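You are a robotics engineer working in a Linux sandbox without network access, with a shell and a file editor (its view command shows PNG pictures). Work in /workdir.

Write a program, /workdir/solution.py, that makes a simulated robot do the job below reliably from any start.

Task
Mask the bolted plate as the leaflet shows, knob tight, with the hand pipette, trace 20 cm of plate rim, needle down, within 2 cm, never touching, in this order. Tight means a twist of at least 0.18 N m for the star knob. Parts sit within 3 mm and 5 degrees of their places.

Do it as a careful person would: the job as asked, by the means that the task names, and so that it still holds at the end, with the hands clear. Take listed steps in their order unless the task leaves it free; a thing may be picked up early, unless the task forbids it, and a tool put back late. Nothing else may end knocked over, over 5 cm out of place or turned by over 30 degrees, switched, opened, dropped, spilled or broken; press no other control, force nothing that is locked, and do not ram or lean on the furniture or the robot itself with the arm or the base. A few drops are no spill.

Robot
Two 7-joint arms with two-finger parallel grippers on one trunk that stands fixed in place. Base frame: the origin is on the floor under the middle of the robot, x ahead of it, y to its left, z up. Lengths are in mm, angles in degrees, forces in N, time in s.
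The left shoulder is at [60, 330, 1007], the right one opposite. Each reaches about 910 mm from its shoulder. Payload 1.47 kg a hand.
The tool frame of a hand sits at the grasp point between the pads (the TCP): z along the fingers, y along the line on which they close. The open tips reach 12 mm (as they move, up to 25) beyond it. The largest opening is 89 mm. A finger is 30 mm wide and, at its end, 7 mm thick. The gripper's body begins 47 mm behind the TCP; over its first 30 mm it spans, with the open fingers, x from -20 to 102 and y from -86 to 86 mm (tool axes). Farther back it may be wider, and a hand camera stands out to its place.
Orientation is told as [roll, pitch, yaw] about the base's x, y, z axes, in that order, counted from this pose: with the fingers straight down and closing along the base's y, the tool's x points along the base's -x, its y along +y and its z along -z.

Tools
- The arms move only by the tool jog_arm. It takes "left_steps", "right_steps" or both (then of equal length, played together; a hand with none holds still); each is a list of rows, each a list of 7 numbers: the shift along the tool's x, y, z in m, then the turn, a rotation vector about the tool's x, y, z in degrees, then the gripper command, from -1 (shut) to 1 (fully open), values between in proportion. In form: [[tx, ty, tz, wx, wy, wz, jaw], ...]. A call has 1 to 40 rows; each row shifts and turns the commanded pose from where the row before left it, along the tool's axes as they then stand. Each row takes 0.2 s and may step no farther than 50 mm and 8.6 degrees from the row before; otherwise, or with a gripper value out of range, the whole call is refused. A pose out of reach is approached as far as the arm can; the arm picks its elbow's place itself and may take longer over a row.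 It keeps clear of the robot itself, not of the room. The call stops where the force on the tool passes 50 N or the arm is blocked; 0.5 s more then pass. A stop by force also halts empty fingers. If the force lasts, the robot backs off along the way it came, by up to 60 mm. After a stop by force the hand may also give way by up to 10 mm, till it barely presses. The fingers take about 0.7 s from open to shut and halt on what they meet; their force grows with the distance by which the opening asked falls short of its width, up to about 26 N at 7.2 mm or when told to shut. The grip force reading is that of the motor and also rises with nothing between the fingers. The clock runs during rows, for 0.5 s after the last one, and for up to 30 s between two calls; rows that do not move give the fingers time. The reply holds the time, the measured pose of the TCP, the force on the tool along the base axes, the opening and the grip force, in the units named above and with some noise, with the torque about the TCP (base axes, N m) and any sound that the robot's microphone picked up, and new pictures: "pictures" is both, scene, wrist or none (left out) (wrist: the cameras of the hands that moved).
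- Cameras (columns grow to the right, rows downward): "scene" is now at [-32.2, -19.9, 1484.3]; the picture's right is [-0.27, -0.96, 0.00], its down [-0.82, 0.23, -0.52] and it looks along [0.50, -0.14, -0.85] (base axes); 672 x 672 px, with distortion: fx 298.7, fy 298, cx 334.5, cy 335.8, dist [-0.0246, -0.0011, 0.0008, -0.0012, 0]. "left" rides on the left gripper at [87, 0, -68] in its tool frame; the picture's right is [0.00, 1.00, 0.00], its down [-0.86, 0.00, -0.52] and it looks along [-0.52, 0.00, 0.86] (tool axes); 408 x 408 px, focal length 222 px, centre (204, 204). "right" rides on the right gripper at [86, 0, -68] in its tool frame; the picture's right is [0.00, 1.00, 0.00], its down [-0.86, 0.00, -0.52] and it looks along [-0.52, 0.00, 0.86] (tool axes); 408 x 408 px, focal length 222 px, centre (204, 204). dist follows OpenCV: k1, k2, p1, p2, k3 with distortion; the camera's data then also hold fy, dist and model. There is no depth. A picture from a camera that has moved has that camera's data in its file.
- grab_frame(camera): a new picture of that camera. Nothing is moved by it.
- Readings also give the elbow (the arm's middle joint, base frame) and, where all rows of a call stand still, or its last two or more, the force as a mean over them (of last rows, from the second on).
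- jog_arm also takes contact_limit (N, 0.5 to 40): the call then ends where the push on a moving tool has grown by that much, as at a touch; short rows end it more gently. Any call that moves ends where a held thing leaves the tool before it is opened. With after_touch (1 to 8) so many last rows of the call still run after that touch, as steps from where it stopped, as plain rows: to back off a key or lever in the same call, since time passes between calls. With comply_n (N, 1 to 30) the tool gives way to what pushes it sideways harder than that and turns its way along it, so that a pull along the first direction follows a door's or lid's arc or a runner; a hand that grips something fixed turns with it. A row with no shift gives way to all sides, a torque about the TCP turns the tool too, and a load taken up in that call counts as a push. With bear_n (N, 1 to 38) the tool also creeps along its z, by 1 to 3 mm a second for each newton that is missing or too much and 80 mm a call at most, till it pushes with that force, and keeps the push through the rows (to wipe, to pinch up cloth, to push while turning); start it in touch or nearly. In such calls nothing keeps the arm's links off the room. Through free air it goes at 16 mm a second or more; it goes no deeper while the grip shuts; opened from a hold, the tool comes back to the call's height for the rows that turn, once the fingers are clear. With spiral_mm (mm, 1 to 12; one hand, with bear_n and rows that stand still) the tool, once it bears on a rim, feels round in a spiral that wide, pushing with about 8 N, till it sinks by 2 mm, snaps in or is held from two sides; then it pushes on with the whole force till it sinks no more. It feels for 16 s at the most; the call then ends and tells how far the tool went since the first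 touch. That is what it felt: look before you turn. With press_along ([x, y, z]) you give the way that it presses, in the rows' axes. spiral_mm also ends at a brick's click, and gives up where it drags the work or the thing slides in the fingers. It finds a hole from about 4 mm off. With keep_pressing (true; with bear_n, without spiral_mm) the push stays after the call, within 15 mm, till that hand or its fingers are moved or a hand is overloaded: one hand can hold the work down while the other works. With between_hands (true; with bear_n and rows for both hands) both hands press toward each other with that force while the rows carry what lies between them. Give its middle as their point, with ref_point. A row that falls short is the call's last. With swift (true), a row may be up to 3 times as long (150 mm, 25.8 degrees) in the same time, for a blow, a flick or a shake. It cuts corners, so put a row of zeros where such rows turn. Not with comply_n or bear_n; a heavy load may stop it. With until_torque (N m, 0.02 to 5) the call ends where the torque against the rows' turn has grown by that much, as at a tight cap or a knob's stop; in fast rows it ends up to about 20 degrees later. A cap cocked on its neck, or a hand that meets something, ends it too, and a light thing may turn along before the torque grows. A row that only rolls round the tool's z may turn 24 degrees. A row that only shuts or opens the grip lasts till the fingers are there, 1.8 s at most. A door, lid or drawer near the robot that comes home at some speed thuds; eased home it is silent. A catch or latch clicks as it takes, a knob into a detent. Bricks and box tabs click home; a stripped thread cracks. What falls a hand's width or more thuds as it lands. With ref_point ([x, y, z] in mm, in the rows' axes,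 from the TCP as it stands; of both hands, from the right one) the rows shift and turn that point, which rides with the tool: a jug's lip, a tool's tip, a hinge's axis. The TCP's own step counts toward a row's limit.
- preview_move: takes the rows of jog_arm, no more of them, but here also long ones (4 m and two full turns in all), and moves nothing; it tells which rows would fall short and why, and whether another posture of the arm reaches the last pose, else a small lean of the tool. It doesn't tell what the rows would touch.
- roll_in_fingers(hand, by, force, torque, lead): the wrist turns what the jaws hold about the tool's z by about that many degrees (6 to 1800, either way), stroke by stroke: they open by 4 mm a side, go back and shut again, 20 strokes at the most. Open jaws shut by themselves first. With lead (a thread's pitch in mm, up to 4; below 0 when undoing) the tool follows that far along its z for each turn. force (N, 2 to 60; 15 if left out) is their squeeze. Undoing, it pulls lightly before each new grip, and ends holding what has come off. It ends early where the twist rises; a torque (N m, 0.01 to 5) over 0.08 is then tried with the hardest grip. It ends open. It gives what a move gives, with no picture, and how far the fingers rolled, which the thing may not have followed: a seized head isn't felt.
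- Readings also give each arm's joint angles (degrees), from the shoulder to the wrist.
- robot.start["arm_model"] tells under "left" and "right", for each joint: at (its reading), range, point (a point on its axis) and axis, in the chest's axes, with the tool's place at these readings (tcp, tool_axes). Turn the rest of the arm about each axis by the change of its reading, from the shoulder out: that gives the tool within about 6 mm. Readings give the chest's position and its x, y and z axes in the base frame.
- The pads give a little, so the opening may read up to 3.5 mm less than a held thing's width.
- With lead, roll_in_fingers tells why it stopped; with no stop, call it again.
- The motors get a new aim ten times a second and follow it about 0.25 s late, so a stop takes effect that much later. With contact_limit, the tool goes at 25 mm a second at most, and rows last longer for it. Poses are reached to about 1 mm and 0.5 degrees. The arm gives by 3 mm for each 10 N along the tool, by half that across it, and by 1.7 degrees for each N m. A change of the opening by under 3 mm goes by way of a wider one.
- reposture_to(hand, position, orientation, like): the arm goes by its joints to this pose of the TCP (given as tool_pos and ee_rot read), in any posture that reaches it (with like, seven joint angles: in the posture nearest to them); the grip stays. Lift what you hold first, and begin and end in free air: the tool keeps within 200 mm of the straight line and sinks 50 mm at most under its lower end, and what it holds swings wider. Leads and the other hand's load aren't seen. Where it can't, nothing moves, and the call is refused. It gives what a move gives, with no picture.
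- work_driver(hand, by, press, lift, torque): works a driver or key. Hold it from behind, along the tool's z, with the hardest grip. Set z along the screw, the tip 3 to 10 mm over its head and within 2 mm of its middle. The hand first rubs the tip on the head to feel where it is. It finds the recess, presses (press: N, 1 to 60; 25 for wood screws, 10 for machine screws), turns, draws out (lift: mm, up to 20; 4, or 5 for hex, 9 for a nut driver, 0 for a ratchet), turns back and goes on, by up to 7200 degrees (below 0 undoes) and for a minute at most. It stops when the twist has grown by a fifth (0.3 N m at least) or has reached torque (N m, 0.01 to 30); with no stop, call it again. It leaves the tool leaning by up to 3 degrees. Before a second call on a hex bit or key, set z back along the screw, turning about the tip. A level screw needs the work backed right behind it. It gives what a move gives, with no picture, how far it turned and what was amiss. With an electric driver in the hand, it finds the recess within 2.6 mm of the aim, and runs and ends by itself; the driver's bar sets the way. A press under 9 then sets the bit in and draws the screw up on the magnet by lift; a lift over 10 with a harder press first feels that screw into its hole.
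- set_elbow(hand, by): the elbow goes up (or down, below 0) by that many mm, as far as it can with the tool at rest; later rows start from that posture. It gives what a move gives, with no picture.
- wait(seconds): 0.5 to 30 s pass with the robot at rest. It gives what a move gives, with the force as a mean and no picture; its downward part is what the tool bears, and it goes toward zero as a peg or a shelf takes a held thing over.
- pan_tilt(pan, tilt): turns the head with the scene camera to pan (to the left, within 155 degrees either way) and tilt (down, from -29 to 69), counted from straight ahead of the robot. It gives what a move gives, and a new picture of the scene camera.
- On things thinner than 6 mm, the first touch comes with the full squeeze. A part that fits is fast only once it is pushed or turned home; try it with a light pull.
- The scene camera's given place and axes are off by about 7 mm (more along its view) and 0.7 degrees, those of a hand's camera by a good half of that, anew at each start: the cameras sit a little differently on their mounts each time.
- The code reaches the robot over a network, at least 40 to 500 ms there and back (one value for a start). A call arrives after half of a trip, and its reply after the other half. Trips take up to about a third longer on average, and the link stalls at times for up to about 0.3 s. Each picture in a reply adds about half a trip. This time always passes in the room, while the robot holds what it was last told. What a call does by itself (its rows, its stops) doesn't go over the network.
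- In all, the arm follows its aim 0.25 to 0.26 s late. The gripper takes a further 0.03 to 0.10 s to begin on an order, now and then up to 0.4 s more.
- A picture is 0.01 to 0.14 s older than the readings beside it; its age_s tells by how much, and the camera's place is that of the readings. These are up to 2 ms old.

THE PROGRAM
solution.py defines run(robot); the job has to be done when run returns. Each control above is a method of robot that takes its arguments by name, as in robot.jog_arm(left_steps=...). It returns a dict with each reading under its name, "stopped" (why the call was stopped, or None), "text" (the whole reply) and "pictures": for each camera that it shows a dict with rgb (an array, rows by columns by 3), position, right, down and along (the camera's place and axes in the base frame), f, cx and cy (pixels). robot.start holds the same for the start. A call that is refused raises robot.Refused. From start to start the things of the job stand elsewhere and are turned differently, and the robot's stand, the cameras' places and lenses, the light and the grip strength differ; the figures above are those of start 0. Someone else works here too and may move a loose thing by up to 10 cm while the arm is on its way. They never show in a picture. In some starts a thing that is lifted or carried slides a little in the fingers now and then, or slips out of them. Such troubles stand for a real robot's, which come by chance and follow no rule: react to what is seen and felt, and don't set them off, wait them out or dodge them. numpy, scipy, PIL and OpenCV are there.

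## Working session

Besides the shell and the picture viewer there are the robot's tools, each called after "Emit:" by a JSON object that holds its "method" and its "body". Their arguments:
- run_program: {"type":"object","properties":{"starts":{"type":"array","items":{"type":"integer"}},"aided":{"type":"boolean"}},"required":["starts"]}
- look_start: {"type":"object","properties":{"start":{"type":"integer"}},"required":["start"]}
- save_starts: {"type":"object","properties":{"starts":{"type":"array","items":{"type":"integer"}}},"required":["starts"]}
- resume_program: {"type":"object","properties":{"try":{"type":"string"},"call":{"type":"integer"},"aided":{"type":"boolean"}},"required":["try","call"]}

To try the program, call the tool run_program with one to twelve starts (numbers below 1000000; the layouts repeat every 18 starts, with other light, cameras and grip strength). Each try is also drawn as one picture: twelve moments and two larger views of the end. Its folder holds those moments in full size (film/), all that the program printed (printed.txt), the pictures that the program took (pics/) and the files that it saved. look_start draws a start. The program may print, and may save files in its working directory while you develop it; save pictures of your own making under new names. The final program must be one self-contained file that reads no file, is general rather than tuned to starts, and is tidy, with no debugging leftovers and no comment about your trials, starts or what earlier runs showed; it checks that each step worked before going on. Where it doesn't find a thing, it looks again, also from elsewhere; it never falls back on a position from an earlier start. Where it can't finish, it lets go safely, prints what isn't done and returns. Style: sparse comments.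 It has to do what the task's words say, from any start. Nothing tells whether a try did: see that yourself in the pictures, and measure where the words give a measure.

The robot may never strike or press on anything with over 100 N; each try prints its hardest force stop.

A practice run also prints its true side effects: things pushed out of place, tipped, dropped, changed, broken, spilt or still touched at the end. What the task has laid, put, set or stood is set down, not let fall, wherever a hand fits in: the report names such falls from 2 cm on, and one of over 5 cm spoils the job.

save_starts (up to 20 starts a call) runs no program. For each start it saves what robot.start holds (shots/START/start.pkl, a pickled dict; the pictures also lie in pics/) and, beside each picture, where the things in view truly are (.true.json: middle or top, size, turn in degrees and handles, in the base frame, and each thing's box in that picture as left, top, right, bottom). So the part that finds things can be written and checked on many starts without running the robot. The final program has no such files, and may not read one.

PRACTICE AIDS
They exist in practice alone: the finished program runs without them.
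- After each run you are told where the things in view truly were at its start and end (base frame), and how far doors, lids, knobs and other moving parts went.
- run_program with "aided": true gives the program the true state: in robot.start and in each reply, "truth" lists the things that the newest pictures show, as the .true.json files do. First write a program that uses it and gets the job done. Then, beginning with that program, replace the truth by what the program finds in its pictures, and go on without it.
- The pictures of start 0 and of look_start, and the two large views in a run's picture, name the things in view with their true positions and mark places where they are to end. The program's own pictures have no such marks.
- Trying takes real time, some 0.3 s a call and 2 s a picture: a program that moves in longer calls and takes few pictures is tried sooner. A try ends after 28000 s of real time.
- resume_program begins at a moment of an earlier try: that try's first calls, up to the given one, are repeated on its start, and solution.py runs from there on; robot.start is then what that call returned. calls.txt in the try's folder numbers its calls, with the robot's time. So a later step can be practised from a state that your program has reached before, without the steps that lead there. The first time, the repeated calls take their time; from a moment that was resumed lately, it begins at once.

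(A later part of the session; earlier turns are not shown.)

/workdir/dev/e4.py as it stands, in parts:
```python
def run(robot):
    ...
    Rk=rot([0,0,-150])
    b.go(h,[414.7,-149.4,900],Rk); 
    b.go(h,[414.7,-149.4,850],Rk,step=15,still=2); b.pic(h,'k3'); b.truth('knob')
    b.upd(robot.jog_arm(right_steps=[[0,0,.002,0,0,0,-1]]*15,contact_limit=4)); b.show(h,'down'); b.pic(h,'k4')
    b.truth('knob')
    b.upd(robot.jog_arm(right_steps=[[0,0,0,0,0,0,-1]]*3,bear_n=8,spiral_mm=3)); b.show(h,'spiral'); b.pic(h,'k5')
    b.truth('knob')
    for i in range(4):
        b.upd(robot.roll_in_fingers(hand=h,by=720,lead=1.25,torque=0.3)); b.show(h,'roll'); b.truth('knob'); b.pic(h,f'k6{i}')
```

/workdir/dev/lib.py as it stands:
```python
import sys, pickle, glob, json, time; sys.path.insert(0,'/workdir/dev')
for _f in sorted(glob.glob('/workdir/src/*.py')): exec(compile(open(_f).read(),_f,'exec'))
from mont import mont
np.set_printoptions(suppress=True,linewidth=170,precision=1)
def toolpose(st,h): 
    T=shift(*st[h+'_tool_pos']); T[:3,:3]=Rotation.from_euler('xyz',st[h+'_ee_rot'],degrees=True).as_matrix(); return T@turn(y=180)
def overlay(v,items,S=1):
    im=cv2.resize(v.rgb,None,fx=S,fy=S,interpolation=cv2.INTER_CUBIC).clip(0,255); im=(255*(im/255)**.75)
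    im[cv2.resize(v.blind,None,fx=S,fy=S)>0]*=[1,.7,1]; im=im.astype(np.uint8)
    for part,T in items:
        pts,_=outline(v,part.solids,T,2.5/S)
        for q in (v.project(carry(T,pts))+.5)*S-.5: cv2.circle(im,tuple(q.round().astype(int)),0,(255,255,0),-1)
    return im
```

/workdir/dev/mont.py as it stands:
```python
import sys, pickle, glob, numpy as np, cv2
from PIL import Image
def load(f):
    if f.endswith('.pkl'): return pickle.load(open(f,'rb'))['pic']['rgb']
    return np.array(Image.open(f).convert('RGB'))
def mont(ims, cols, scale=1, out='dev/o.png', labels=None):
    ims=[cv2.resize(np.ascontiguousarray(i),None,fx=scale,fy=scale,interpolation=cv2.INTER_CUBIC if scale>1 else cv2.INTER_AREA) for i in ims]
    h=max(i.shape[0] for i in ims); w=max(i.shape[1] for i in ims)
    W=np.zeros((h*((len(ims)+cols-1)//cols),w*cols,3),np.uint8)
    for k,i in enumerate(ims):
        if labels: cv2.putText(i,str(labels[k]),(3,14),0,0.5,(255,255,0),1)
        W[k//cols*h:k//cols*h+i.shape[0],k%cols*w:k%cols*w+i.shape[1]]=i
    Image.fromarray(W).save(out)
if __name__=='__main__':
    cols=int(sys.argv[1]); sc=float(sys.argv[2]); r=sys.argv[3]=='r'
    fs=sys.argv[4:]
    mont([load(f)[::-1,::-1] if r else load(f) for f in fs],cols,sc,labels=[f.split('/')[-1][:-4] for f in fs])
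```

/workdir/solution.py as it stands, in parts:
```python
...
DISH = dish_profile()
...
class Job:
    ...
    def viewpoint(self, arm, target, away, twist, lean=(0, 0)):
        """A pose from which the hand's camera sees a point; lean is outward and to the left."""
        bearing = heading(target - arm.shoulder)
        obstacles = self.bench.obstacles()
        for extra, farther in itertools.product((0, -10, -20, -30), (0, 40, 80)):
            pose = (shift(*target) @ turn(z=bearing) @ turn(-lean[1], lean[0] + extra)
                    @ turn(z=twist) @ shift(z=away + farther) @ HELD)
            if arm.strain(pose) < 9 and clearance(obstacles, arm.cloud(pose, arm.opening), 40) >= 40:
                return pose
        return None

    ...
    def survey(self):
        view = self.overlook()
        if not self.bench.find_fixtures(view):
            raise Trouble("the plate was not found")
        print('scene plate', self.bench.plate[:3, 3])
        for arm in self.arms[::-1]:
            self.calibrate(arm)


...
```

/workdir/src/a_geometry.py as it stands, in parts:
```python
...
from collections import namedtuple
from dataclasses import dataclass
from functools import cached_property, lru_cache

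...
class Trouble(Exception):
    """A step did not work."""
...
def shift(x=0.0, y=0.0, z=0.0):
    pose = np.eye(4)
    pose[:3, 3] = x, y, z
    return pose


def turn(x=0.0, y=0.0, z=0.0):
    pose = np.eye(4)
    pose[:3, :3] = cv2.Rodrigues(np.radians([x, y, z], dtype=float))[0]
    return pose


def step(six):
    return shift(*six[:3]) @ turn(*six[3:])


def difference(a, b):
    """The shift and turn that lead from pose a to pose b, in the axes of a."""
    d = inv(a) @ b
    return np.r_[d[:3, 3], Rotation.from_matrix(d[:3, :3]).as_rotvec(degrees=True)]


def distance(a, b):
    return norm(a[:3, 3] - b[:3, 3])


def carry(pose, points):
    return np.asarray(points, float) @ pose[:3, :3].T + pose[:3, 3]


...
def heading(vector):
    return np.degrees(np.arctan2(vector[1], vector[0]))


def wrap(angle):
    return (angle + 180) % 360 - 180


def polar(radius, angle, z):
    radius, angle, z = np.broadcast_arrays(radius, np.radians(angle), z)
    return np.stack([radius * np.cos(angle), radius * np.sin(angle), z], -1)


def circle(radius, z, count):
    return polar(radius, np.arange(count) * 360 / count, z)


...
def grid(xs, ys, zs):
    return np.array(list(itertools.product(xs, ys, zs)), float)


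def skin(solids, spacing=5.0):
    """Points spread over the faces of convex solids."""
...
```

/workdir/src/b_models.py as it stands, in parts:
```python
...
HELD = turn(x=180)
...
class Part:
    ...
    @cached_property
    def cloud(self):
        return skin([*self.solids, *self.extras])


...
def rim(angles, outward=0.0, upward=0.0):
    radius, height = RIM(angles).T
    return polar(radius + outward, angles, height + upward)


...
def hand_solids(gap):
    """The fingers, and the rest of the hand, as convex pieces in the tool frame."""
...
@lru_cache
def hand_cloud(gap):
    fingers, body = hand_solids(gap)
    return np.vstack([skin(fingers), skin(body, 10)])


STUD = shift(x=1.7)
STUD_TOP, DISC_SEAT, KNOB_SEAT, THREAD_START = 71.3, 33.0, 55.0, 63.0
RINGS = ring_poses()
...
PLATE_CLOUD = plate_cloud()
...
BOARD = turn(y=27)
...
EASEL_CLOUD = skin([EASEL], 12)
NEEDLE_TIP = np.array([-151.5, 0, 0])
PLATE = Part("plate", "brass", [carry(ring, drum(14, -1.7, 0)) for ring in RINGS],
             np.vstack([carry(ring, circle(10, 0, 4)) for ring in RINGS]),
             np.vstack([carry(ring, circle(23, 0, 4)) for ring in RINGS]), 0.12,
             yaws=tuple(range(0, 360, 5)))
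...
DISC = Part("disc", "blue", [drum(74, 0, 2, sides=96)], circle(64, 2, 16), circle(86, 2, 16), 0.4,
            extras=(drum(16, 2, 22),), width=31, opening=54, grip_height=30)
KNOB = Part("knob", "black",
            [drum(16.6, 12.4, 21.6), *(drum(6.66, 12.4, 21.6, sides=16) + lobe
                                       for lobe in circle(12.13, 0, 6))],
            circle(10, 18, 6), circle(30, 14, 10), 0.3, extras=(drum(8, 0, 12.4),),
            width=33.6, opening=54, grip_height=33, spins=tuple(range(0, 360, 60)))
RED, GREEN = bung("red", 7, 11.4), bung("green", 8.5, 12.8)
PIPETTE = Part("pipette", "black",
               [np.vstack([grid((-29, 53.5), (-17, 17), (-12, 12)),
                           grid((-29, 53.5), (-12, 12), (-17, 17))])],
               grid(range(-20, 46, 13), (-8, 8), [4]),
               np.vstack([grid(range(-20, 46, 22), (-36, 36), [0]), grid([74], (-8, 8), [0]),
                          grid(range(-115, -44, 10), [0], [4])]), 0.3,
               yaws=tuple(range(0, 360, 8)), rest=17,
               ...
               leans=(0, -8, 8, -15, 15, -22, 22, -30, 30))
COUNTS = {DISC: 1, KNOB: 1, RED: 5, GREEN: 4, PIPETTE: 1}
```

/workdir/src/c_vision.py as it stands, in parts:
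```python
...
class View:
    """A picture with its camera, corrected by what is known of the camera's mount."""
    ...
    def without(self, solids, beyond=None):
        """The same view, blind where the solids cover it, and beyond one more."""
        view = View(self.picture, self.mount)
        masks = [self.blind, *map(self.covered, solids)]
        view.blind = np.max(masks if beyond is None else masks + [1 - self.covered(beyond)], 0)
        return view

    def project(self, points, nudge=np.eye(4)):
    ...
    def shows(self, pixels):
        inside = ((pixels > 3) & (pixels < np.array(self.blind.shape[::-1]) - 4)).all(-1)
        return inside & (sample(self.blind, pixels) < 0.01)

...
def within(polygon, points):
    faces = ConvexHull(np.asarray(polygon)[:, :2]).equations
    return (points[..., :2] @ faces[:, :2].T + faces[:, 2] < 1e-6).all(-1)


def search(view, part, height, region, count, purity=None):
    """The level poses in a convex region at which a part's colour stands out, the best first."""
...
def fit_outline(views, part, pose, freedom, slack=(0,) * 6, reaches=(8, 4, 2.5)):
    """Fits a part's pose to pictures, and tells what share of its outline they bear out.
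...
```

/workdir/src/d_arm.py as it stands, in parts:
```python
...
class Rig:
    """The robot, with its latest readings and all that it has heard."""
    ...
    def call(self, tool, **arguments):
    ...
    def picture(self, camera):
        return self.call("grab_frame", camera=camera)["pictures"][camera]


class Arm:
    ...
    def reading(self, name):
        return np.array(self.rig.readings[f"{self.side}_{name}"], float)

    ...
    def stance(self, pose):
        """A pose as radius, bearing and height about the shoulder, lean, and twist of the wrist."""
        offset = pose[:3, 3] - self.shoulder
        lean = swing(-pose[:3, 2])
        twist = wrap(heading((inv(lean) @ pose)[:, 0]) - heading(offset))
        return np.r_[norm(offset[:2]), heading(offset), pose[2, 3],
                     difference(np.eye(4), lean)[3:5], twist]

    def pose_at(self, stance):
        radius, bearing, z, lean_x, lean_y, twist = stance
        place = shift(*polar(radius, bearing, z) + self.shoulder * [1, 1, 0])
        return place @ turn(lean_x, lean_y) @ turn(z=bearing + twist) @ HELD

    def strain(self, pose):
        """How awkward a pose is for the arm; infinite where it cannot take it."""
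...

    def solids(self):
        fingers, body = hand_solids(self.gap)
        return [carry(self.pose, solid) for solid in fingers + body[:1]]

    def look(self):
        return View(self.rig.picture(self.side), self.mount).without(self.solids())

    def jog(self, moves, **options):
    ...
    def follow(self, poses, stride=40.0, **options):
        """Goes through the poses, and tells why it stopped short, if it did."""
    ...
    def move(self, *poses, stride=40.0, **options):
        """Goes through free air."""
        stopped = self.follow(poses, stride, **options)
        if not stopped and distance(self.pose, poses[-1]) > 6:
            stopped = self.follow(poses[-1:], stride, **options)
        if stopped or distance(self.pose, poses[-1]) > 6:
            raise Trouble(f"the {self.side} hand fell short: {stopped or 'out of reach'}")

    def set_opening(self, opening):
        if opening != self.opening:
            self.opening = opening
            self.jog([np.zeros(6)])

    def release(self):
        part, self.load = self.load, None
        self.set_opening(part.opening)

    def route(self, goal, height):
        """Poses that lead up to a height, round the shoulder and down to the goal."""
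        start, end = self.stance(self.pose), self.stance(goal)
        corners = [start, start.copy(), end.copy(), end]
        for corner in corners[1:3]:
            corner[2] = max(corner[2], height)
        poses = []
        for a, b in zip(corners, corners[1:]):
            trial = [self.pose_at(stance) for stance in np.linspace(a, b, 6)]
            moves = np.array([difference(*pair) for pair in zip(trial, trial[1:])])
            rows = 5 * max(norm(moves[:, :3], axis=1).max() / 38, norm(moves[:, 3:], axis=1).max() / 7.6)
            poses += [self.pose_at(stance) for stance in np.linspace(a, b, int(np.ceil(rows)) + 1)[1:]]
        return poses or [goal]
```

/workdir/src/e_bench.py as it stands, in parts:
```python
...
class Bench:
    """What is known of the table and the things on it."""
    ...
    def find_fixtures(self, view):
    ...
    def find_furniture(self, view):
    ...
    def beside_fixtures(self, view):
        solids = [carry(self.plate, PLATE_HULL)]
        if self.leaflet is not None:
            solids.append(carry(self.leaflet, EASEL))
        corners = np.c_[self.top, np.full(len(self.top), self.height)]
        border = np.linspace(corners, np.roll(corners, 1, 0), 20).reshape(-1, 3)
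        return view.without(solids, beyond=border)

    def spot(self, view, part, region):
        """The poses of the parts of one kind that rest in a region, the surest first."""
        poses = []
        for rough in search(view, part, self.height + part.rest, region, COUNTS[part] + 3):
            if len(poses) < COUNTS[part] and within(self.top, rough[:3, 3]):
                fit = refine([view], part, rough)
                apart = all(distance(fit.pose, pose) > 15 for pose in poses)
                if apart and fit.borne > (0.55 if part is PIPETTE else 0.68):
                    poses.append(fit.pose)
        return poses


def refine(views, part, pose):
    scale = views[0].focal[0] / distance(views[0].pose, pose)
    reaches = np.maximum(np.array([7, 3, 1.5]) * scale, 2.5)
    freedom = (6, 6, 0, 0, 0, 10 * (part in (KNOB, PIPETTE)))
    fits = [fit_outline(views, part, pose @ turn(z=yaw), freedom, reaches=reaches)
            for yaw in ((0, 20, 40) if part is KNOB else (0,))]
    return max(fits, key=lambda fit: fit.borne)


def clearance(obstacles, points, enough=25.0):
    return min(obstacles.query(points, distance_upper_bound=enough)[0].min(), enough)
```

View /workdir/dev/o.png

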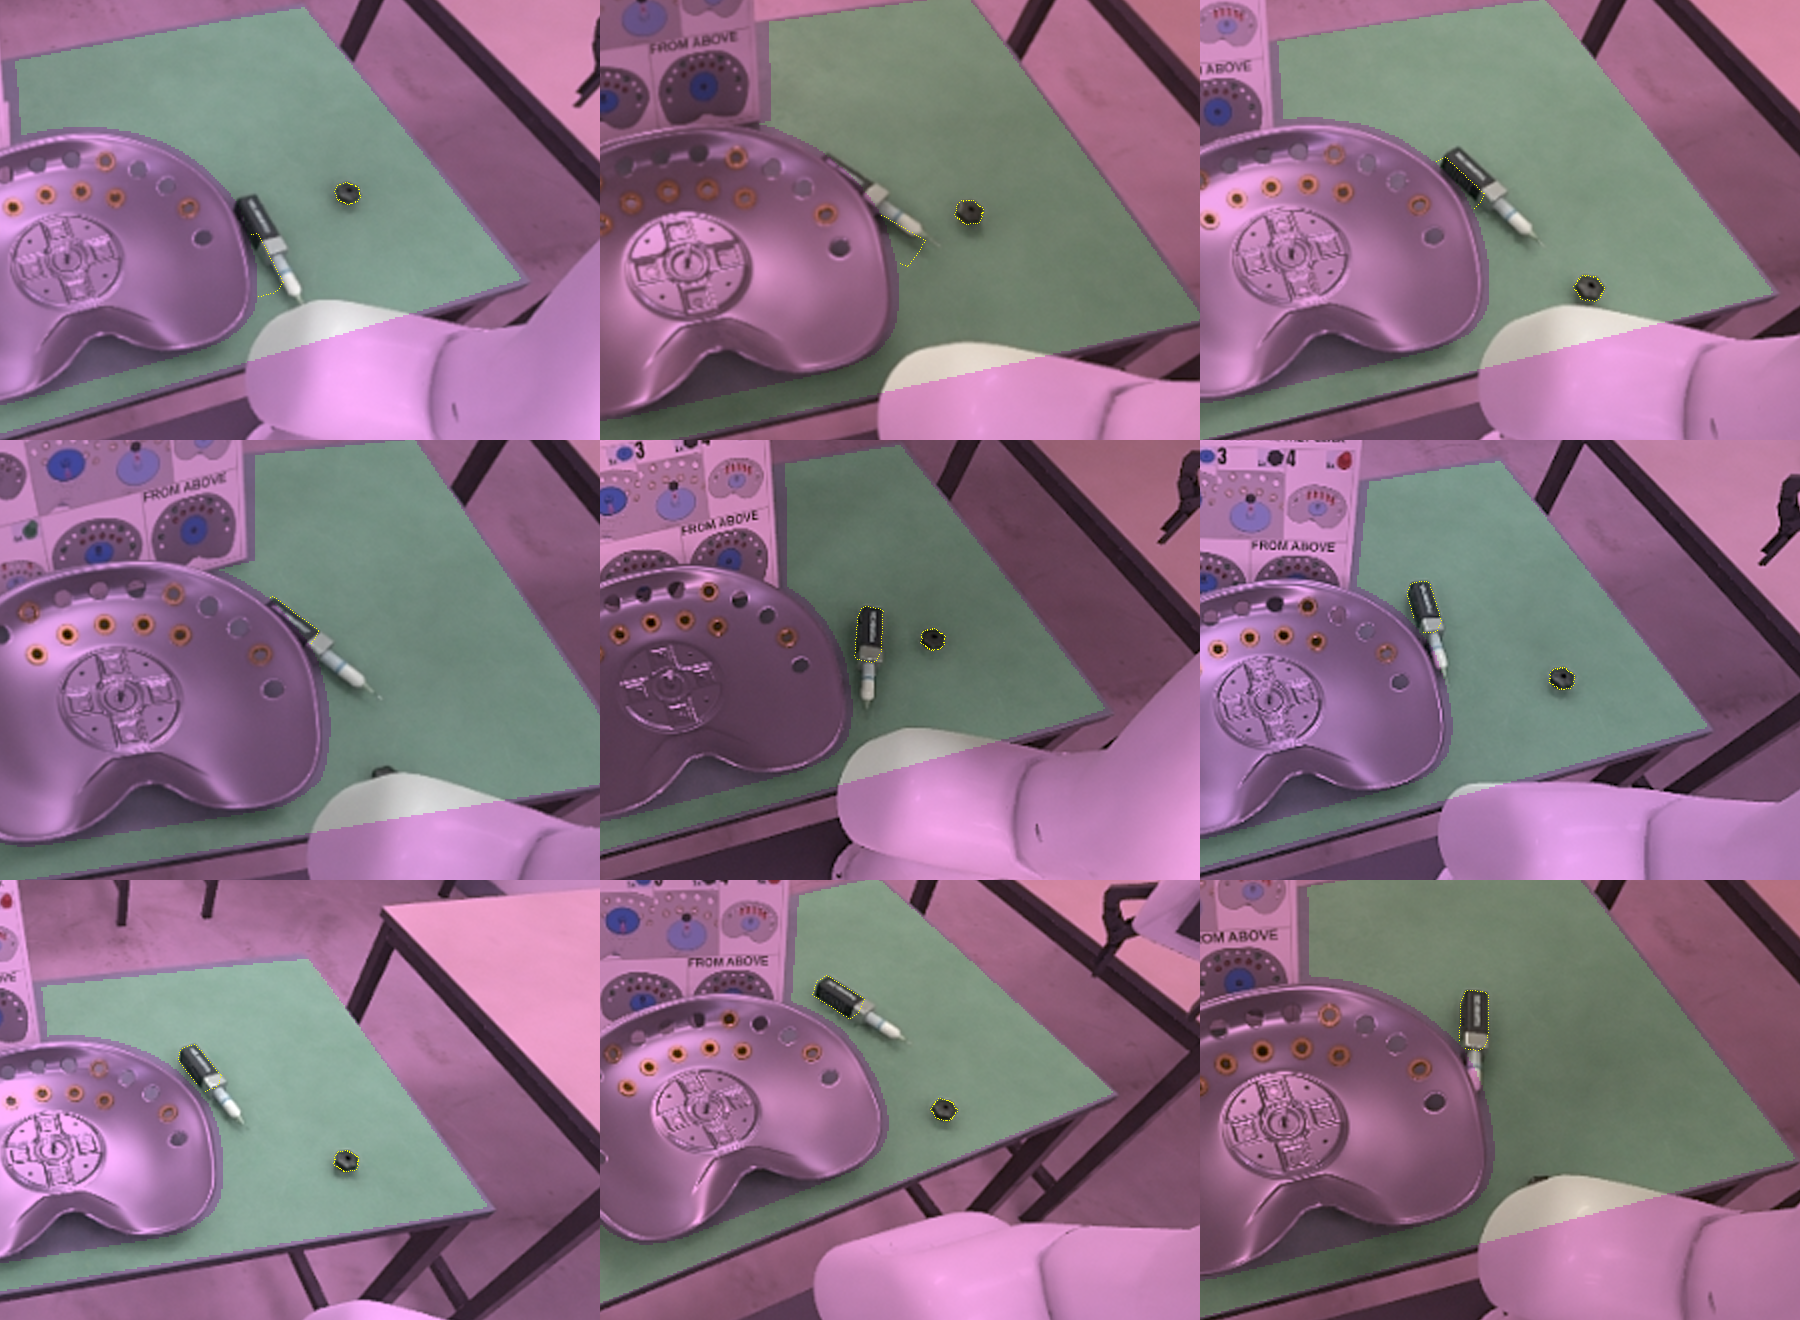

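```bash
cd /workdir && python3 - <<'E'
s=open('src/b_models.py').read()
s=s.replace("grid(range(-115, -44, 10), [0], [4])]), 0.3,","grid(range(-115, -44, 10), [0], [4])]), 0.5,")
s=s.replace('''def hand_cloud(gap):
    fingers, body = hand_solids(gap)
    return np.vstack([skin(fingers), skin(body, 10)])''','''def hand_clouds(gap):
    """Points on the finger blades, and on the rest of the hand."""
    fingers, body = hand_solids(gap)
    return skin(fingers[:2], 4), np.vstack([skin(fingers[2:]), skin(body, 12)])''')
s=s.replace("COUNTS = {DISC: 1, KNOB: 1, RED: 5, GREEN: 4, PIPETTE: 1}","COUNTS = {DISC: 1, PIPETTE: 1, KNOB: 1, RED: 5, GREEN: 4}")
open('src/b_models.py','w').write(s)

s=open('src/d_arm.py').read()
a=s.index("    def cloud("); b=s.index("    def solids(")
s=s[:a]+'''    def cloud(self, pose):
        load = [carry(self.grip, self.load.cloud)] if self.load else []
        return carry(pose, np.vstack([*hand_clouds(round(self.gap)), *load]))

    def bringing(self, pose):
        """The tool pose that puts the held thing at this pose."""
        return pose @ inv(self.grip)

    def height_over(self, seat):
        return (inv(seat) @ self.pose @ self.grip)[2, 3]

'''+s[b:]
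a=s.index("    def route(")
s=s[:a]+'''    def sweep(self, start, end):
        """Poses that lead from one stance to another, round the shoulder."""
        trial = [self.pose_at(stance) for stance in np.linspace(start, end, 6)]
        moves = np.array([difference(*pair) for pair in zip(trial, trial[1:])])
        rows = 5 * max(norm(moves[:, :3], axis=1).max() / 38, norm(moves[:, 3:], axis=1).max() / 7.6)
        return [self.pose_at(stance) for stance in np.linspace(start, end, int(rows) + 2)]


'''
open('src/d_arm.py','w').write(s)

s=open('src/e_bench.py').read()
a=s.index("    def spot("); b=s.index("def refine")
s=s[:a]+'''    def spot(self, view, part, region, count):
        """The poses of the parts of one kind that rest in a region, the surest first."""
        poses = []
        for rough in search(view, part, self.height + part.rest, region, count + 3):
            if len(poses) < count and within(self.top, rough[:3, 3]):
                fit = refine([view], part, rough)
                apart = all(distance(fit.pose, pose) > 15 for pose in poses)
                if apart and fit.borne > (0.5 if part is PIPETTE else 0.65):
                    poses.append(fit.pose)
        return poses

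    def notice(self, view, region):
        """Brings the loose things in a region up to date, and returns those that it sees."""
        view = self.beside_fixtures(view)
        seen = {}
        for part, total in COUNTS.items():
            count = total - sum(kind is part for kind, _ in self.fitted)
            seen[part] = self.spot(view, part, region, count) if count else []
            hidden = [pose for pose in self.loose[part]
                      if all(distance(pose, other) > 25 for other in seen[part])
                      and not (within(region, pose[:3, 3])
                               and view.shows(view.project(carry(pose, part.cloud))).all())]
            self.loose[part] = (seen[part] + hidden)[:count]
            if part is PIPETTE:
                view = view.without([carry(pose, part.solids[0]) for pose in seen[part]])
        return seen

    def take(self, part, pose):
        self.loose[part] = [other for other in self.loose[part] if other is not pose]


def around(point, radius):
    return (circle(radius, 0, 8) + point)[:, :2]


'''+s[b:]
open('src/e_bench.py','w').write(s)
E
cat > src/f_job.py <<'E'
# The job

Plan = namedtuple("Plan", "cost arm pose")
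HOVER = 55.0
KNOB_TWIST = 0.3
TRACE = np.arange(45, 126, 2.5)


def cheapest(plans):
    return min(plans, key=lambda plan: plan.cost, default=Plan(np.inf, None, None))


def effort(arm, pose, opening, obstacles):
    """The cost of coming in along the tool to a pose; infinite if the hand does not fit."""
    cost = arm.strain(pose) + arm.strain(pose @ shift(z=-HOVER))
    if cost == np.inf:
        return cost
    blades, rest = (min(clearance(obstacles, carry(pose @ shift(z=-back), points), enough)
                        for back in (0, 20, 45))
                    for points, enough in zip(hand_clouds(round(opening)), (12, 25)))
    if blades < 2.5 or rest < 5:
        return np.inf
    return cost + (12 - blades) ** 2 / 15 + (25 - rest) ** 2 / 40


class Job:
    def __init__(self, robot):
        self.rig = Rig(robot)
        self.arms = [Arm(self.rig, side) for side in ("left", "right")]
        self.active = None
        self.bench = Bench()
        self.head_mount = np.eye(4)

    @property
    def ready(self):
        return [arm for arm in self.arms if arm.plate is not None]

    # Getting about

    def fly(self, arm, goal, stride=40.0):
        """Goes up as far as needed, across and down to a pose."""
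        start, end = arm.stance(arm.pose), arm.stance(goal)
        obstacles = None if self.bench.plate is None else self.bench.obstacles()
        for height in self.bench.height + np.arange(0, 361, 20):
            start[2], end[2] = max(start[2], height), max(end[2], height)
            poses = arm.sweep(start, end)
            if obstacles and all(clearance(obstacles, arm.cloud(pose), 30) == 30 for pose in poses):
                break
        arm.move(*poses, goal, stride=stride)

    def park(self, arm):
        parking = arm.pose_at((380, arm.sign * 65, 1080, 0, 0, 0))
        if distance(arm.pose, parking) > 30:
            self.fly(arm, parking)

    def travel(self, arm, goal, stride=40.0):
        for other in self.arms:
            if other is not arm:
                self.park(other)
        self.active = arm
        self.fly(arm, goal, stride)

    # Looking

    def overlook(self):
        for arm in self.arms:
            self.park(arm)
        view = View(self.rig.picture("scene"), self.head_mount)
        return view.without([solid for arm in self.arms for solid in arm.solids()])

    def viewpoint(self, arm, target, away, twist=0, lean=(0, 0)):
        """A pose from which the hand's camera sees a point; lean is outward and to the left."""
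        bearing = heading(target - arm.shoulder)
        obstacles = self.bench.obstacles()
        for extra, farther in itertools.product((0, -10, -20, -30), (0, 40, 80)):
            pose = (shift(*target) @ turn(z=bearing) @ turn(-lean[1], lean[0] + extra)
                    @ turn(z=twist) @ shift(z=away + farther) @ HELD)
            if arm.strain(pose) < 6 and clearance(obstacles, arm.cloud(pose), 40) == 40:
                return pose
        return None

    def calibrate(self, arm):
        """Measures the plate, and the mount of a hand's camera, from several sides."""
        target = carry(self.bench.plate, [70, 0, 45])
        stations = [self.viewpoint(arm, target, 135, twist, lean) for twist, lean in
                    ((-110, (0, 0)), (-50, (-25, 0)), (0, (0, 22)), (50, (0, -22)), (110, (0, 0)))]
        stations = [pose for pose in stations if pose is not None]
        if len(stations) < 4:
            return
        views = []
        for pose in stations:
            self.travel(arm, pose)
            views.append(arm.look())
        for plate in search(views[0], PLATE, self.bench.height, around(self.bench.plate[:3, 3], 70), 2):
            fit = fit_outline(views, PLATE, plate, (10, 10, 3, 0, 0, 4), (4, 4, 4, 0.5, 0.5, 0.5),
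                              reaches=(12, 8, 5, 3, 2))
            note('calib', arm.side, round(fit.borne, 2), fit.pose[:3, 3], round(heading(fit.pose[:, 0]), 2), difference(np.eye(4), fit.mount))  # DEV
            if fit.borne > 0.6:
                arm.mount = arm.mount @ fit.mount
                arm.plate = self.bench.plate = fit.pose
                return

    def survey(self):
        view = self.overlook()
        if not self.bench.find_fixtures(view):
            raise Trouble("the plate was not found")
        rough = self.bench.plate
        for arm in self.arms:
            self.calibrate(arm)
        if not self.ready:
            raise Trouble("the plate could not be measured")
        mount = inv(view.pose) @ self.bench.plate @ inv(rough) @ view.pose
        self.head_mount = mount @ fit_outline([View(view.picture, mount)], PLATE, self.bench.plate,
                                              (0,) * 6, (8, 8, 15, 0.7, 0.7, 0.7), (3, 2)).mount
        view = View(view.picture, self.head_mount)
        self.bench.find_furniture(view)
        self.bench.notice(view, self.bench.top)

    def inspect(self, point, away=170, radius=220):
        """Looks at the table round a point with the nearer hand, and returns what it sees."""
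        for arm in sorted(self.ready, key=lambda arm: norm(point - arm.shoulder)
                          - 200 * (arm is self.active)):
            pose = self.viewpoint(arm, point, away)
            if pose is not None:
                self.travel(arm, pose)
                return self.bench.notice(arm.look(), around(point, radius))
        return {}

    def locate(self, part):
        """Finds a loose part with a hand's camera, looking ever wider for it."""
        def leads():
            yield from [pose[:3, 3] for pose in self.bench.loose[part]]
            self.bench.notice(self.overlook(), self.bench.top)
            yield from [pose[:3, 3] for pose in self.bench.loose[part]]
            spots = carry(self.bench.plate, polar(360, np.array([75, 112, -112, -75, 45, -45]), 0))
            yield from sorted(spots, key=lambda spot: abs(spot[1] - beside))

        beside = self.bench.plate[1, 3] + (-1000 if part.colour == "black" else 1000)
        for point in leads():
            if self.inspect(point).get(part):
                return
        raise Trouble(f"no loose {part.name} was found")

    # Handling

    def plan_seat(self, arm, part, seat, grip):
        """The best way to turn a round part for its seat."""
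        obstacles = self.bench.obstacles()
        seats = [seat @ turn(z=spin) for spin in range(0, 360, 15)]
        return cheapest(Plan(effort(arm, pose @ inv(grip), part.opening, obstacles), arm, pose)
                        for pose in seats)

    def plan_grasp(self, part, pose, errands):
        obstacles = self.bench.obstacles(but=pose)
        plans = []
        for spin, lean in itertools.product(part.spins, part.leans):
            grasp = pose @ turn(z=spin) @ turn(x=lean) @ shift(z=part.grip_height) @ HELD
            lowest = min(carry(grasp, hand_clouds(round(gap))[0])[:, 2].min()
                         for gap in (part.width, part.opening))
            grasp = grasp @ shift(z=min(lowest - self.bench.height - 4, 0))
            plans += [Plan(effort(arm, grasp, part.opening, obstacles) + (lean / 10) ** 2 + errand
                           + 3 * (arm is not self.active), arm, grasp)
                      for arm, errand in errands.items() if errand < np.inf]
        return cheapest(plans)

    def fetch(self, part, seat=None):
        """Picks up a loose part with a hand that can take it to its seat on the plate."""
        grip = shift(z=part.grip_height) @ HELD
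        errands = {arm: 0 if seat is None else self.plan_seat(arm, part, arm.plate @ seat, grip).cost
                   for arm in self.ready}
        sure = part.colour != "black"
        for _ in range(6):
            if not (sure and self.bench.loose[part]):
                self.locate(part)
            plans = [(self.plan_grasp(part, pose, errands), pose) for pose in self.bench.loose[part]]
            (cost, arm, grasp), pose = min(plans, key=lambda entry: entry[0].cost)
            sure = cost < np.inf
            note('plan', part.name, arm and arm.side, round(cost, 1), pose[:3, 3], arm and arm.stance(grasp))  # DEV
            if not sure:
                continue
            arm.opening = part.opening
            self.travel(arm, grasp @ shift(z=-HOVER))
            view = arm.look()
            seen = self.bench.notice(view, around(pose[:3, 3], 150))[part]
            sure = bool(seen)
            seen = [other for other in seen if distance(other, pose) < 12]
            if not seen:
                continue
            pose = seen[0]
            cost, _, better = self.plan_grasp_near(arm, part, pose, grasp)
            check('seen', part, pose, cost)  # DEV
            if cost < np.inf and self.grasp(arm, part, pose, better):
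                return arm
        raise Trouble(f"the {part.name} could not be picked up")

    def plan_grasp_near(self, arm, part, pose, grasp):
        """A planned grasp, moved to where the part is now seen."""
        if len(part.spins) > 6:
            spins = [heading((inv(pose) @ grasp)[:, 0])]
        else:
            spins = [min(part.spins, key=lambda spin: abs(
                wrap(spin - heading((inv(pose) @ grasp)[:, 0]))))]
        return self.plan_grasp(replace(part, spins=spins), pose, {arm: 0})

    def grasp(self, arm, part, pose, grasp):
        arm.move(grasp @ shift(z=-HOVER + 10), grasp @ shift(z=-32), stride=10)
        blocked = arm.follow([grasp @ shift(z=-8)], 5, contact_limit=6) or arm.follow(
            [grasp], 4, contact_limit=6)
        if not blocked:
            arm.set_opening(0.0)
        if blocked or abs(arm.gap - part.width) > 3:
            note('grasp failed', blocked, arm.gap)  # DEV
            arm.set_opening(part.opening)
            arm.move(arm.pose @ shift(z=-HOVER), stride=15)
            return False
        x, _, z = (inv(arm.pose) @ pose)[:3, 3]
        arm.load, arm.grip = part, shift(x, 0, z) @ HELD
        arm.origin = arm.pose
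        self.bench.take(part, pose)
        self.gauge(arm)
        self.lift(arm)
        return True

    def lift(self, arm):
        """Raises the load, going away from the plate if the rim is in the way."""
        obstacles = self.bench.obstacles()
        first = arm.pose @ shift(z=-14)
        outward = heading(first[:3, 3] - self.bench.plate[:3, 3])

        def path(away):
            aside = shift(*polar(away, outward, 0)) @ first
            return [first] + [shift(z=z) @ aside for z in range(0, 91, 10)]

        away = max((0, 15, 30, 45), key=lambda away: min(
            clearance(obstacles, arm.cloud(pose), 12) for pose in path(away)[1:]))
        arm.move(*path(away)[:6], stride=12)
        return away

    def gauge(self, arm):
        """Measures where the load sits between the fingers."""
        view = arm.look()
        fit = fit_outline([view], arm.load, arm.pose @ arm.grip, (3, 0, 3, 0, 5, 0), reaches=(8, 4, 3))
        held(arm, fit)  # DEV

    def present(self, arm, seat, stand_off):
        """Brings the load to just over its seat, and returns the seat as the load is turned."""
        cost, _, seat = self.plan_seat(arm, arm.load, arm.plate @ seat, arm.grip)
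        if cost == np.inf:
            raise Trouble(f"there is no room to put the {arm.load.name} in")
        self.travel(arm, arm.bringing(seat @ shift(z=stand_off + 40)))
        arm.move(arm.bringing(seat @ shift(z=stand_off + 14)), stride=10)
        self.gauge(arm)
        self.line_up(arm, seat, stand_off)
        return seat

    def line_up(self, arm, seat, stand_off):
        for _ in range(3):
            for extra in (7, 3, 0):
                arm.move(arm.bringing(seat @ shift(z=stand_off + extra)), stride=4)
            miss = (inv(seat) @ arm.pose @ arm.grip)[:2, 3]
            note('  lined', miss)  # DEV
            if norm(miss) < 0.8:
                break

    def press(self, arm, seat, depth, force):
        """Goes in to a height over the seat or to a touch, and returns the height reached."""
        arm.follow([arm.bringing(seat @ shift(z=depth))], 1.5, contact_limit=force)
        note('  press', force, (inv(seat) @ arm.pose @ arm.grip)[:3, 3], self.rig.sounds[-1:], arm.pose[:3, :3].T @ arm.reading('force'))  # DEV
        return arm.height_over(seat)

    def feel_in(self, arm, seat, force, width):
        arm.jog(np.zeros((3, 6)), bear_n=force, spiral_mm=width)
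        note('  feel', (inv(seat) @ arm.pose @ arm.grip)[:3, 3], self.rig.sounds[-1:])  # DEV
        return arm.height_over(seat)

    def leave(self, arm, pose):
        part = arm.load
        arm.release()
        self.bench.fitted.append((part, pose))
        arm.move(arm.pose @ shift(z=-HOVER), stride=12)

    # The steps

    def fit_disc(self):
        place = STUD @ shift(z=DISC_SEAT)
        arm = self.fetch(DISC, place)
        seat = self.present(arm, place, STUD_TOP - DISC_SEAT + 4)
        height = self.press(arm, seat, -4, 5)
        if height > 3:
            height = self.feel_in(arm, seat, 8, 5)
        if abs(height) > 3:
            raise Trouble("the disc did not go down the stud")
        self.leave(arm, seat)

    def fit_knob(self):
        place = STUD @ shift(z=KNOB_SEAT)
        arm = self.fetch(KNOB, place)
        seat = self.present(arm, place, STUD_TOP - KNOB_SEAT + 4)
        start = THREAD_START - KNOB_SEAT
        height = self.press(arm, seat, start - 3, 8)
        if height > start + 2.5:
            height = self.feel_in(arm, seat, 8, 4)
        if height > start + 2.5:
            raise Trouble("the knob did not find the thread")
        for _ in range(4):
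            reply = self.rig.call("roll_in_fingers", hand=arm.side, by=1200, lead=1.25, torque=KNOB_TWIST)
            note('  roll', reply.get('fingers rolled'), reply['stopped'], (inv(seat) @ arm.pose @ arm.grip)[:3, 3])  # DEV
            if reply["stopped"]:
                break
        self.leave(arm, seat)

    def fit_bung(self, part, ring):
        arm = self.fetch(part, ring)
        seat = self.present(arm, ring, 13)
        self.rig.sounds.clear()
        height = self.press(arm, seat, -3, 9)
        if self.rig.sounds[-1:] != ["snap"] and height > 7:
            height = self.feel_in(arm, seat, 10, 4)
        if self.rig.sounds[-1:] != ["snap"]:
            height = self.press(arm, seat, -5, 16)
        if self.rig.sounds[-1:] != ["snap"]:
            raise Trouble("a bung did not click")
        self.leave(arm, seat)

    def trace(self):
        arm = self.fetch(PIPETTE)
        obstacles = self.bench.obstacles()
        tips = carry(arm.plate, rim(arm.sign * TRACE, 3, 11))

        def pose_for(tip, facing):
            needle_down = turn(z=facing + 180) @ turn(y=-90) @ turn(z=180)
            return arm.bringing(shift(*tip) @ turn(z=facing + 180) @ turn(y=-90) @ turn(x=180) @ turn(x=180) @ shift(*-NEEDLE_TIP))

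        def cost(facing):
            poses = [pose_for(tip, facing) for tip in tips[::4]]
            room = min(clearance(obstacles, carry(pose, hand_clouds(34)[1]), 50) for pose in poses)
            return max(map(arm.strain, poses)) + (50 - room) ** 2 / 40

        facing = min(-arm.sign * np.array([90, 75, 105, 60]), key=cost)
        note('facing', facing, cost(facing))  # DEV
        self.travel(arm, pose_for(tips[0] + [0, 0, 45], facing), 25)
        self.gauge(arm)
        for first in range(0, len(tips) - 1, 8):
            arm.move(*[pose_for(tip, facing) for tip in tips[first:first + 9]], stride=10)
            self.gauge(arm)
        arm.move(shift(z=45) @ arm.pose, stride=15)
        self.travel(arm, arm.origin @ shift(z=-HOVER), 25)
        arm.move(arm.origin @ shift(z=-12), stride=12)
        arm.follow([arm.origin @ shift(z=4)], 2, contact_limit=5)
        rest = arm.pose @ arm.grip
        arm.release()
        self.bench.loose[PIPETTE] = [rest]
        arm.move(arm.pose @ shift(z=-HOVER), stride=12)


def run(robot):
    job = Job(robot)
    job.survey()
    job.fit_disc()
    job.fit_knob()
    for number, ring in enumerate(RINGS):
        job.fit_bung(RED if number < 5 else GREEN, ring)
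    job.trace()
    job.overlook()
E
python3 - <<'E'
s=open('/workdir/src/f_job.py').read()
s=s.replace('''            needle_down = turn(z=facing + 180) @ turn(y=-90) @ turn(z=180)
            return arm.bringing(shift(*tip) @ turn(z=facing + 180) @ turn(y=-90) @ turn(x=180) @ turn(x=180) @ shift(*-NEEDLE_TIP))
''','''            return arm.bringing(shift(*tip) @ turn(z=facing) @ turn(y=-90) @ shift(*-NEEDLE_TIP))
''')
open('/workdir/src/f_job.py','w').write(s)
s=open('/workdir/src/a_geometry.py').read()
s=s.replace("import dataclass\n","import dataclass, replace\n")
open('/workdir/src/a_geometry.py','w').write(s)
E
cat >> dev/wrap.py <<'E'
def note(*a):
    print(f"[{PROXY.n}]", *a, file=PROXY.log); PROXY.log.flush()
def _true(part, near):
    t = [t for t in PROXY.truth or [] if part.name.split()[-1] in t['name']]
    return min(t, key=lambda t: norm(t['centre'] - near)) if t else None
_MID = dict(disc=[0, 0, 11], knob=[0, 0, 11.5], bung=[0, 0, 6], pipette=[-48.5, 0, 0])
def check(tag, part, pose, *a):
    c = carry(pose, _MID[part.name.split()[-1]]); t = _true(part, c)
    note(' ', tag, part.name, c, t and ('err', c - t['centre']), *[round(x, 1) for x in a])
def held(arm, fit):
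    m = _MID[arm.load.name.split()[-1]]; c = carry(arm.pose @ arm.grip, m); t = _true(arm.load, c)
    d = difference(arm.pose @ arm.grip, fit.pose)
    note('  gauge', d[[0, 2, 4]], round(fit.borne, 2), 'gap', arm.gap, t and ('true', (arm.pose @ arm.grip)[:3, :3].T @ (t['centre'] - c), t['tilt'], round(np.degrees(np.arccos(np.clip((arm.pose @ arm.grip)[2, 2 if arm.load is not PIPETTE else 0], -1, 1))), 1)))
E
cat > dev/mock.py <<'E'
import sys, os; os.chdir('/workdir'); 
exec(open('/workdir/dev/lib.py').read()); exec(open('/workdir/dev/wrap.py').read())
class Mock:
    class Refused(Exception): pass
    def __init__(s,start,seed=0):
        s.rng=np.random.default_rng(seed); d=pickle.load(open(f'shots/{start%18}/start.pkl','rb')); s.d=d
        tr=json.load(open(f'shots/{start%18}/pics/000_scene.true.json'))['things']; s.things=[]; s.leaf=None
        for t in tr:
            P=shift(*t['centre'][:2],740)@turn(z=t['yaw']+90); n=t['name']
            if 'disc' in n: s.things.append([DISC,P])
            if 'knob' in n: s.things.append([KNOB,P])
            if 'bung' in n: s.things.append([RED if t['size'][0]<24.5 else GREEN,P@shift(z=16)])
            if 'pipette' in n: s.things.append([PIPETTE,P@shift(48.5,0,17)])
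            if 'plate' in n: s.plate=P
            if 'rack' in n: s.rack=P
            if 'leaflet' in n: s.leaf=P@shift(x=-96)
        s.pose={h:toolpose(d,h) for h in ('left','right')}; s.gap=dict(left=89.,right=89.); s.held={}; s.t=0; s.rolled=0
        s.err={h:step(s.rng.normal(size=6)*[2,2,2,.2,.2,.2]) for h in ('left','right','scene')}
        s.start={**d,**s.read()}; s.low=99; s.hook=lambda m,h:None; s.cloud=cKDTree(np.vstack([carry(s.plate,PLATE_CLOUD)]+([carry(s.leaf,EASEL_CLOUD)] if s.leaf is not None else [])))
    def read(s,**k):
        o=dict(stopped=None,time_s=round(s.t,1),pictures={}); 
        for h,T in s.pose.items(): o.update({h+'_tool_pos':T[:3,3].round(1).tolist(),h+'_ee_rot':Rotation.from_matrix((T@turn(y=180))[:3,:3]).as_euler('xyz',degrees=True).round(1).tolist(),h+'_finger_gap':s.gap[h],h+'_force':[0,0,0],h+'_torque':[0,0,0],h+'_joint angles':[0]*7})
        return {**o,**k}
    def floor(s,part,P):
        L=inv(s.plate)@P
        if part is DISC and norm(L[:2,3])<8: return L[2,3]-DISC_SEAT,None
        if part is KNOB and norm(L[:2,3])<8: return L[2,3]-THREAD_START,None
        if part in (RED,GREEN):
            for r in RINGS:
                q=(inv(r)@L)[:3,3]
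                if norm(q[:2])<8 and abs(q[2])<20: return (q[2],'snap') if norm(q[:2])<2 else (q[2]-10,None)
        return carry(P,part.cloud)[:,2].min()-740,None
    def jog_arm(s,left_steps=None,right_steps=None,contact_limit=None,**k):
        h='left' if left_steps else 'right'; rows=left_steps or right_steps; assert len(rows)<=40
        s.t+=1
        for r in rows:
            assert norm(r[:3])<=.05 and norm(r[3:6])<=8.6 and abs(r[6])<=1,r
            s.t+=.2; s.pose[h]=T=s.pose[h]@step(np.r_[np.multiply(r[:3],1000),r[3:6]]); g=(r[6]+1)*44.5
            if h in s.held:
                th,G=s.held[h]; th[1]=T@G
                if g>th[0].width: del s.held[h]; s.gap[h]=g
                elif contact_limit:
                    z,snd=s.floor(*th)
                    if z<0 and r[2]>0: s.pose[h]=T@shift(z=z); th[1]=s.pose[h]@G; return s.read(stopped='the force on the tool changed',heard=snd)
            else:
                s.gap[h]=g
                for th in s.things:
                    G=inv(T)@th[1]
                    if g<th[0].width and abs(G[0,3])<14 and abs(G[1,3])<9 and 0<G[2,3]<45: G[1,3]=0; s.held[h]=(th,G); s.gap[h]=th[0].width
            c=clearance(s.cloud,carry(T,hand_clouds(round(s.gap[h]))[1])); s.low=min(s.low,c)
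            if s.hook(s,h): return s.read(stopped='a held thing left the tool')
        return s.read()
    def roll_in_fingers(s,hand,by,**k):
        if hand in s.held: s.knob=s.held.pop(hand)[0]
        d=min(by,2250-s.rolled); s.rolled+=d; s.pose[hand]=s.pose[hand]@shift(z=d/360*1.25); s.knob[1]=shift(z=-d/360*1.25)@s.knob[1]; s.gap[hand]=50
        return s.read(stopped='the twist at the wrist rose to the torque asked for' if d<by else None,**{'fingers rolled':d})
    def set_elbow(s,**k): return s.read()
    def wait(s,**k): return s.read()
    def pan_tilt(s,**k): return s.grab_frame('scene')
    def grab_frame(s,camera):
        p=dict(s.d['pictures'][camera])
        if camera!='scene':
            C=shift(87,0,-68); C[:3,:3]=np.transpose([[0,1,0],[-.856,0,-.517],[-.517,0,.856]]); C=s.pose[camera]@C
            p.update(position=C[:3,3],right=C[:3,0],down=C[:3,1],along=C[:3,2])
        v=View(p,s.err[camera]); n=len(p['rgb']); im=np.full((n*2,n*2,3),(130,122,118),np.uint8)
        def fill(pts,col): cv2.fillConvexPoly(im,cv2.convexHull((((v.project(pts)+.5)*2-.5).clip(-9000,9000)*16).round().astype(np.int32)),col,shift=4)
        fill(carry(s.plate,grid(np.linspace(-215,470,20),np.linspace(-640,640,30),[0])),(90,130,105))
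        if s.leaf is not None: fill(carry(s.leaf@BOARD,grid([0],(-210,210),(0,297))),(190,188,185))
        fill(carry(s.rack,grid((-72,72),(-72,72),(0,16))),(180,178,175))
        COL=dict(blue=(50,100,200),black=(35,35,38),red=(170,40,40),green=(30,140,60))
        def draw(ths):
            for part,P in ths:
                for x in part.extras: fill(carry(P,x),(200,200,200) if part is PIPETTE else COL[part.colour])
                for x in part.solids: fill(carry(P,x),COL[part.colour])
        draw([t for t in s.things if t[1][2,3]<762]); fill(carry(s.plate,rim(np.arange(0,360,5))),(140,140,142))
        for x in PLATE.solids: fill(carry(s.plate,x),(190,145,50))
        draw(sorted([t for t in s.things if t[1][2,3]>=762],key=lambda t:t[1][2,3]))
        if camera!='scene':
            for x in hand_solids(s.gap[camera])[0]: fill(carry(s.pose[camera],x),(20,20,20))
        p['rgb']=cv2.GaussianBlur(cv2.resize(im,(n,n),interpolation=cv2.INTER_AREA),(0,0),.6)
        tr=[dict(name=a.name,centre=carry(P,_MID[a.name.split()[-1]]),tilt=0) for a,P in s.things]
        return s.read(pictures={camera:p},truth=tr)
if __name__=='__main__':
    for st in map(int,sys.argv[1:]):
        os.chdir('/workdir'); m=Mock(st,st); os.makedirs(f'/tmp/mock{st}',exist_ok=True); os.chdir(f'/tmp/mock{st}')
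        try: run(m)
        except Trouble as e: print('TROUBLE',e)
        print(st,'lowest clearance',round(m.low,1))
E
python3 dev/mock.py 0; grep '^\[' /tmp/mock0/log.txt | cut -c1-150 | head -70
```

```text
cpu 31 sim 155.2 pics 23
TROUBLE the red bung could not be picked up
0 lowest clearance 17.5
[6] calib left 0.97 [ 413. -150.  740.] -0.05 [ 0.2 -0.3  1.4  0.  -0.1  0.1]
[11] calib right 0.97 [ 413.  -149.9  740.1] -0.04 [ 2.5  1.7 -1.3 -0.3 -0.1  0.1]
[11] plan disc left 3.2 [495.2 218.4 740.1] [449.2 -14.4 770.1   0.    0.   -0.6]
[12]   seen disc [495.1 219.  751.1] ('err', array([0.1, 0. , 0.1])) 0.0
[13]   gauge [-0.   0.   0.1] 1.0 gap 31.0 ('true', array([-0.1, -0. , -0.1]), 0, np.float64(0.0))
[14]   gauge [ 0.  -0.   0.1] 1.0 gap 31.0 ('true', array([-0. , -0. , -0.1]), 0, np.float64(0.0))
[14]   lined [ 0. -0.]
[14]   press 5 [-0.   0.   0.1] [] [0. 0. 0.]
[15] plan knob right 0.0 [ 416.  -610.   740.1] [453.  -38.2 773.1   0.    0.   17.4]
[16]   seen knob [ 416.2 -610.   751.6] ('err', array([ 0.2, -0. ,  0.1])) 0.0
[17]   gauge [ 1.9  1.5 -1.2] 0.98 gap 33.6 ('true', array([-0.2,  0.1, -0.1]), 0, np.float64(0.0))
[18]   gauge [ 1.2  1.1 -0.7] 0.98 gap 33.6 ('true', array([-0.2,  0. , -0. ]), 0, np.float64(0.0))
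[18]   lined [ 0.  -0.1]
[18]   press 8 [-0.1 -0.   8. ] [] [0. 0. 0.]
[18]   roll 1200 None [-0.1 -0.   3.8]
[18]   roll 1050 the twist at the wrist rose to the torque asked for [-0.1 -0.   0.1]
[18] plan red bung None inf [318.6 282.6 756.1] None
[19] plan red bung None inf [270.1 282.1 756.1] None
[20] plan red bung None inf [271.9 186.  756.1] None
[21] plan red bung None inf [270.  281.9 756.1] None
[22] plan red bung None inf [271.9 186.  756.1] None
[23] plan red bung None inf [270.  281.9 756.1] None
```

```bash
cd /workdir && cat > /tmp/a.py <<'E'
exec(open('/workdir/dev/lib.py').read())
tree=cKDTree(np.vstack([PLATE_CLOUD,carry(STUD@shift(z=KNOB_SEAT),KNOB.cloud)]))
for i in (0,1,3,5,7):
    r=RINGS[i]; part=RED if i<5 else GREEN
    print(i,'dish-ring',DISH(r[None,:2,3])-r[2,3],[tuple(round(clearance(tree,carry(r@turn(z=s)@shift(z=29.5)@HELD,c),40),1).item() if 1 else 0 for c in hand_clouds(round(part.opening))) for s in range(0,360,45) if 1] if 0 else [[float(round(clearance(tree,carry(r@turn(z=s)@shift(z=29.5)@HELD,c),40),1)) for c in hand_clouds(round(part.opening))] for s in range(0,360,45)])
print([len(c) for c in hand_clouds(30)],len(PLATE_CLOUD))
E
python3 /tmp/a.py
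```

```text
0 dish-ring [-4.1] [[0.4, 38.3], [0.9, 15.7], [0.4, 9.7], [0.9, 15.7], [1.0, 13.1], [0.9, 15.7], [0.4, 9.7], [0.9, 15.7]]
1 dish-ring [-2.8] [[3.2, 30.9], [1.4, 35.3], [1.5, 16.1], [2.1, 15.2], [3.2, 30.2], [1.4, 15.9], [1.5, 16.1], [1.9, 17.3]]
3 dish-ring [-2.3] [[3.7, 27.2], [3.3, 40.0], [4.7, 36.5], [3.8, 26.3], [3.7, 27.2], [3.3, 16.8], [4.7, 36.5], [3.9, 25.4]]
5 dish-ring [-5.7] [[0.9, 35.3], [0.7, 34.0], [1.0, 34.3], [1.5, 38.0], [1.1, 28.6], [0.7, 0.7], [1.0, 34.3], [1.5, 38.0]]
7 dish-ring [-2.7] [[5.4, 40.0], [4.0, 40.0], [4.1, 40.0], [4.4, 40.0], [5.2, 40.0], [4.0, 40.0], [4.1, 40.0], [4.1, 40.0]]
[528, 1535] 13874
```

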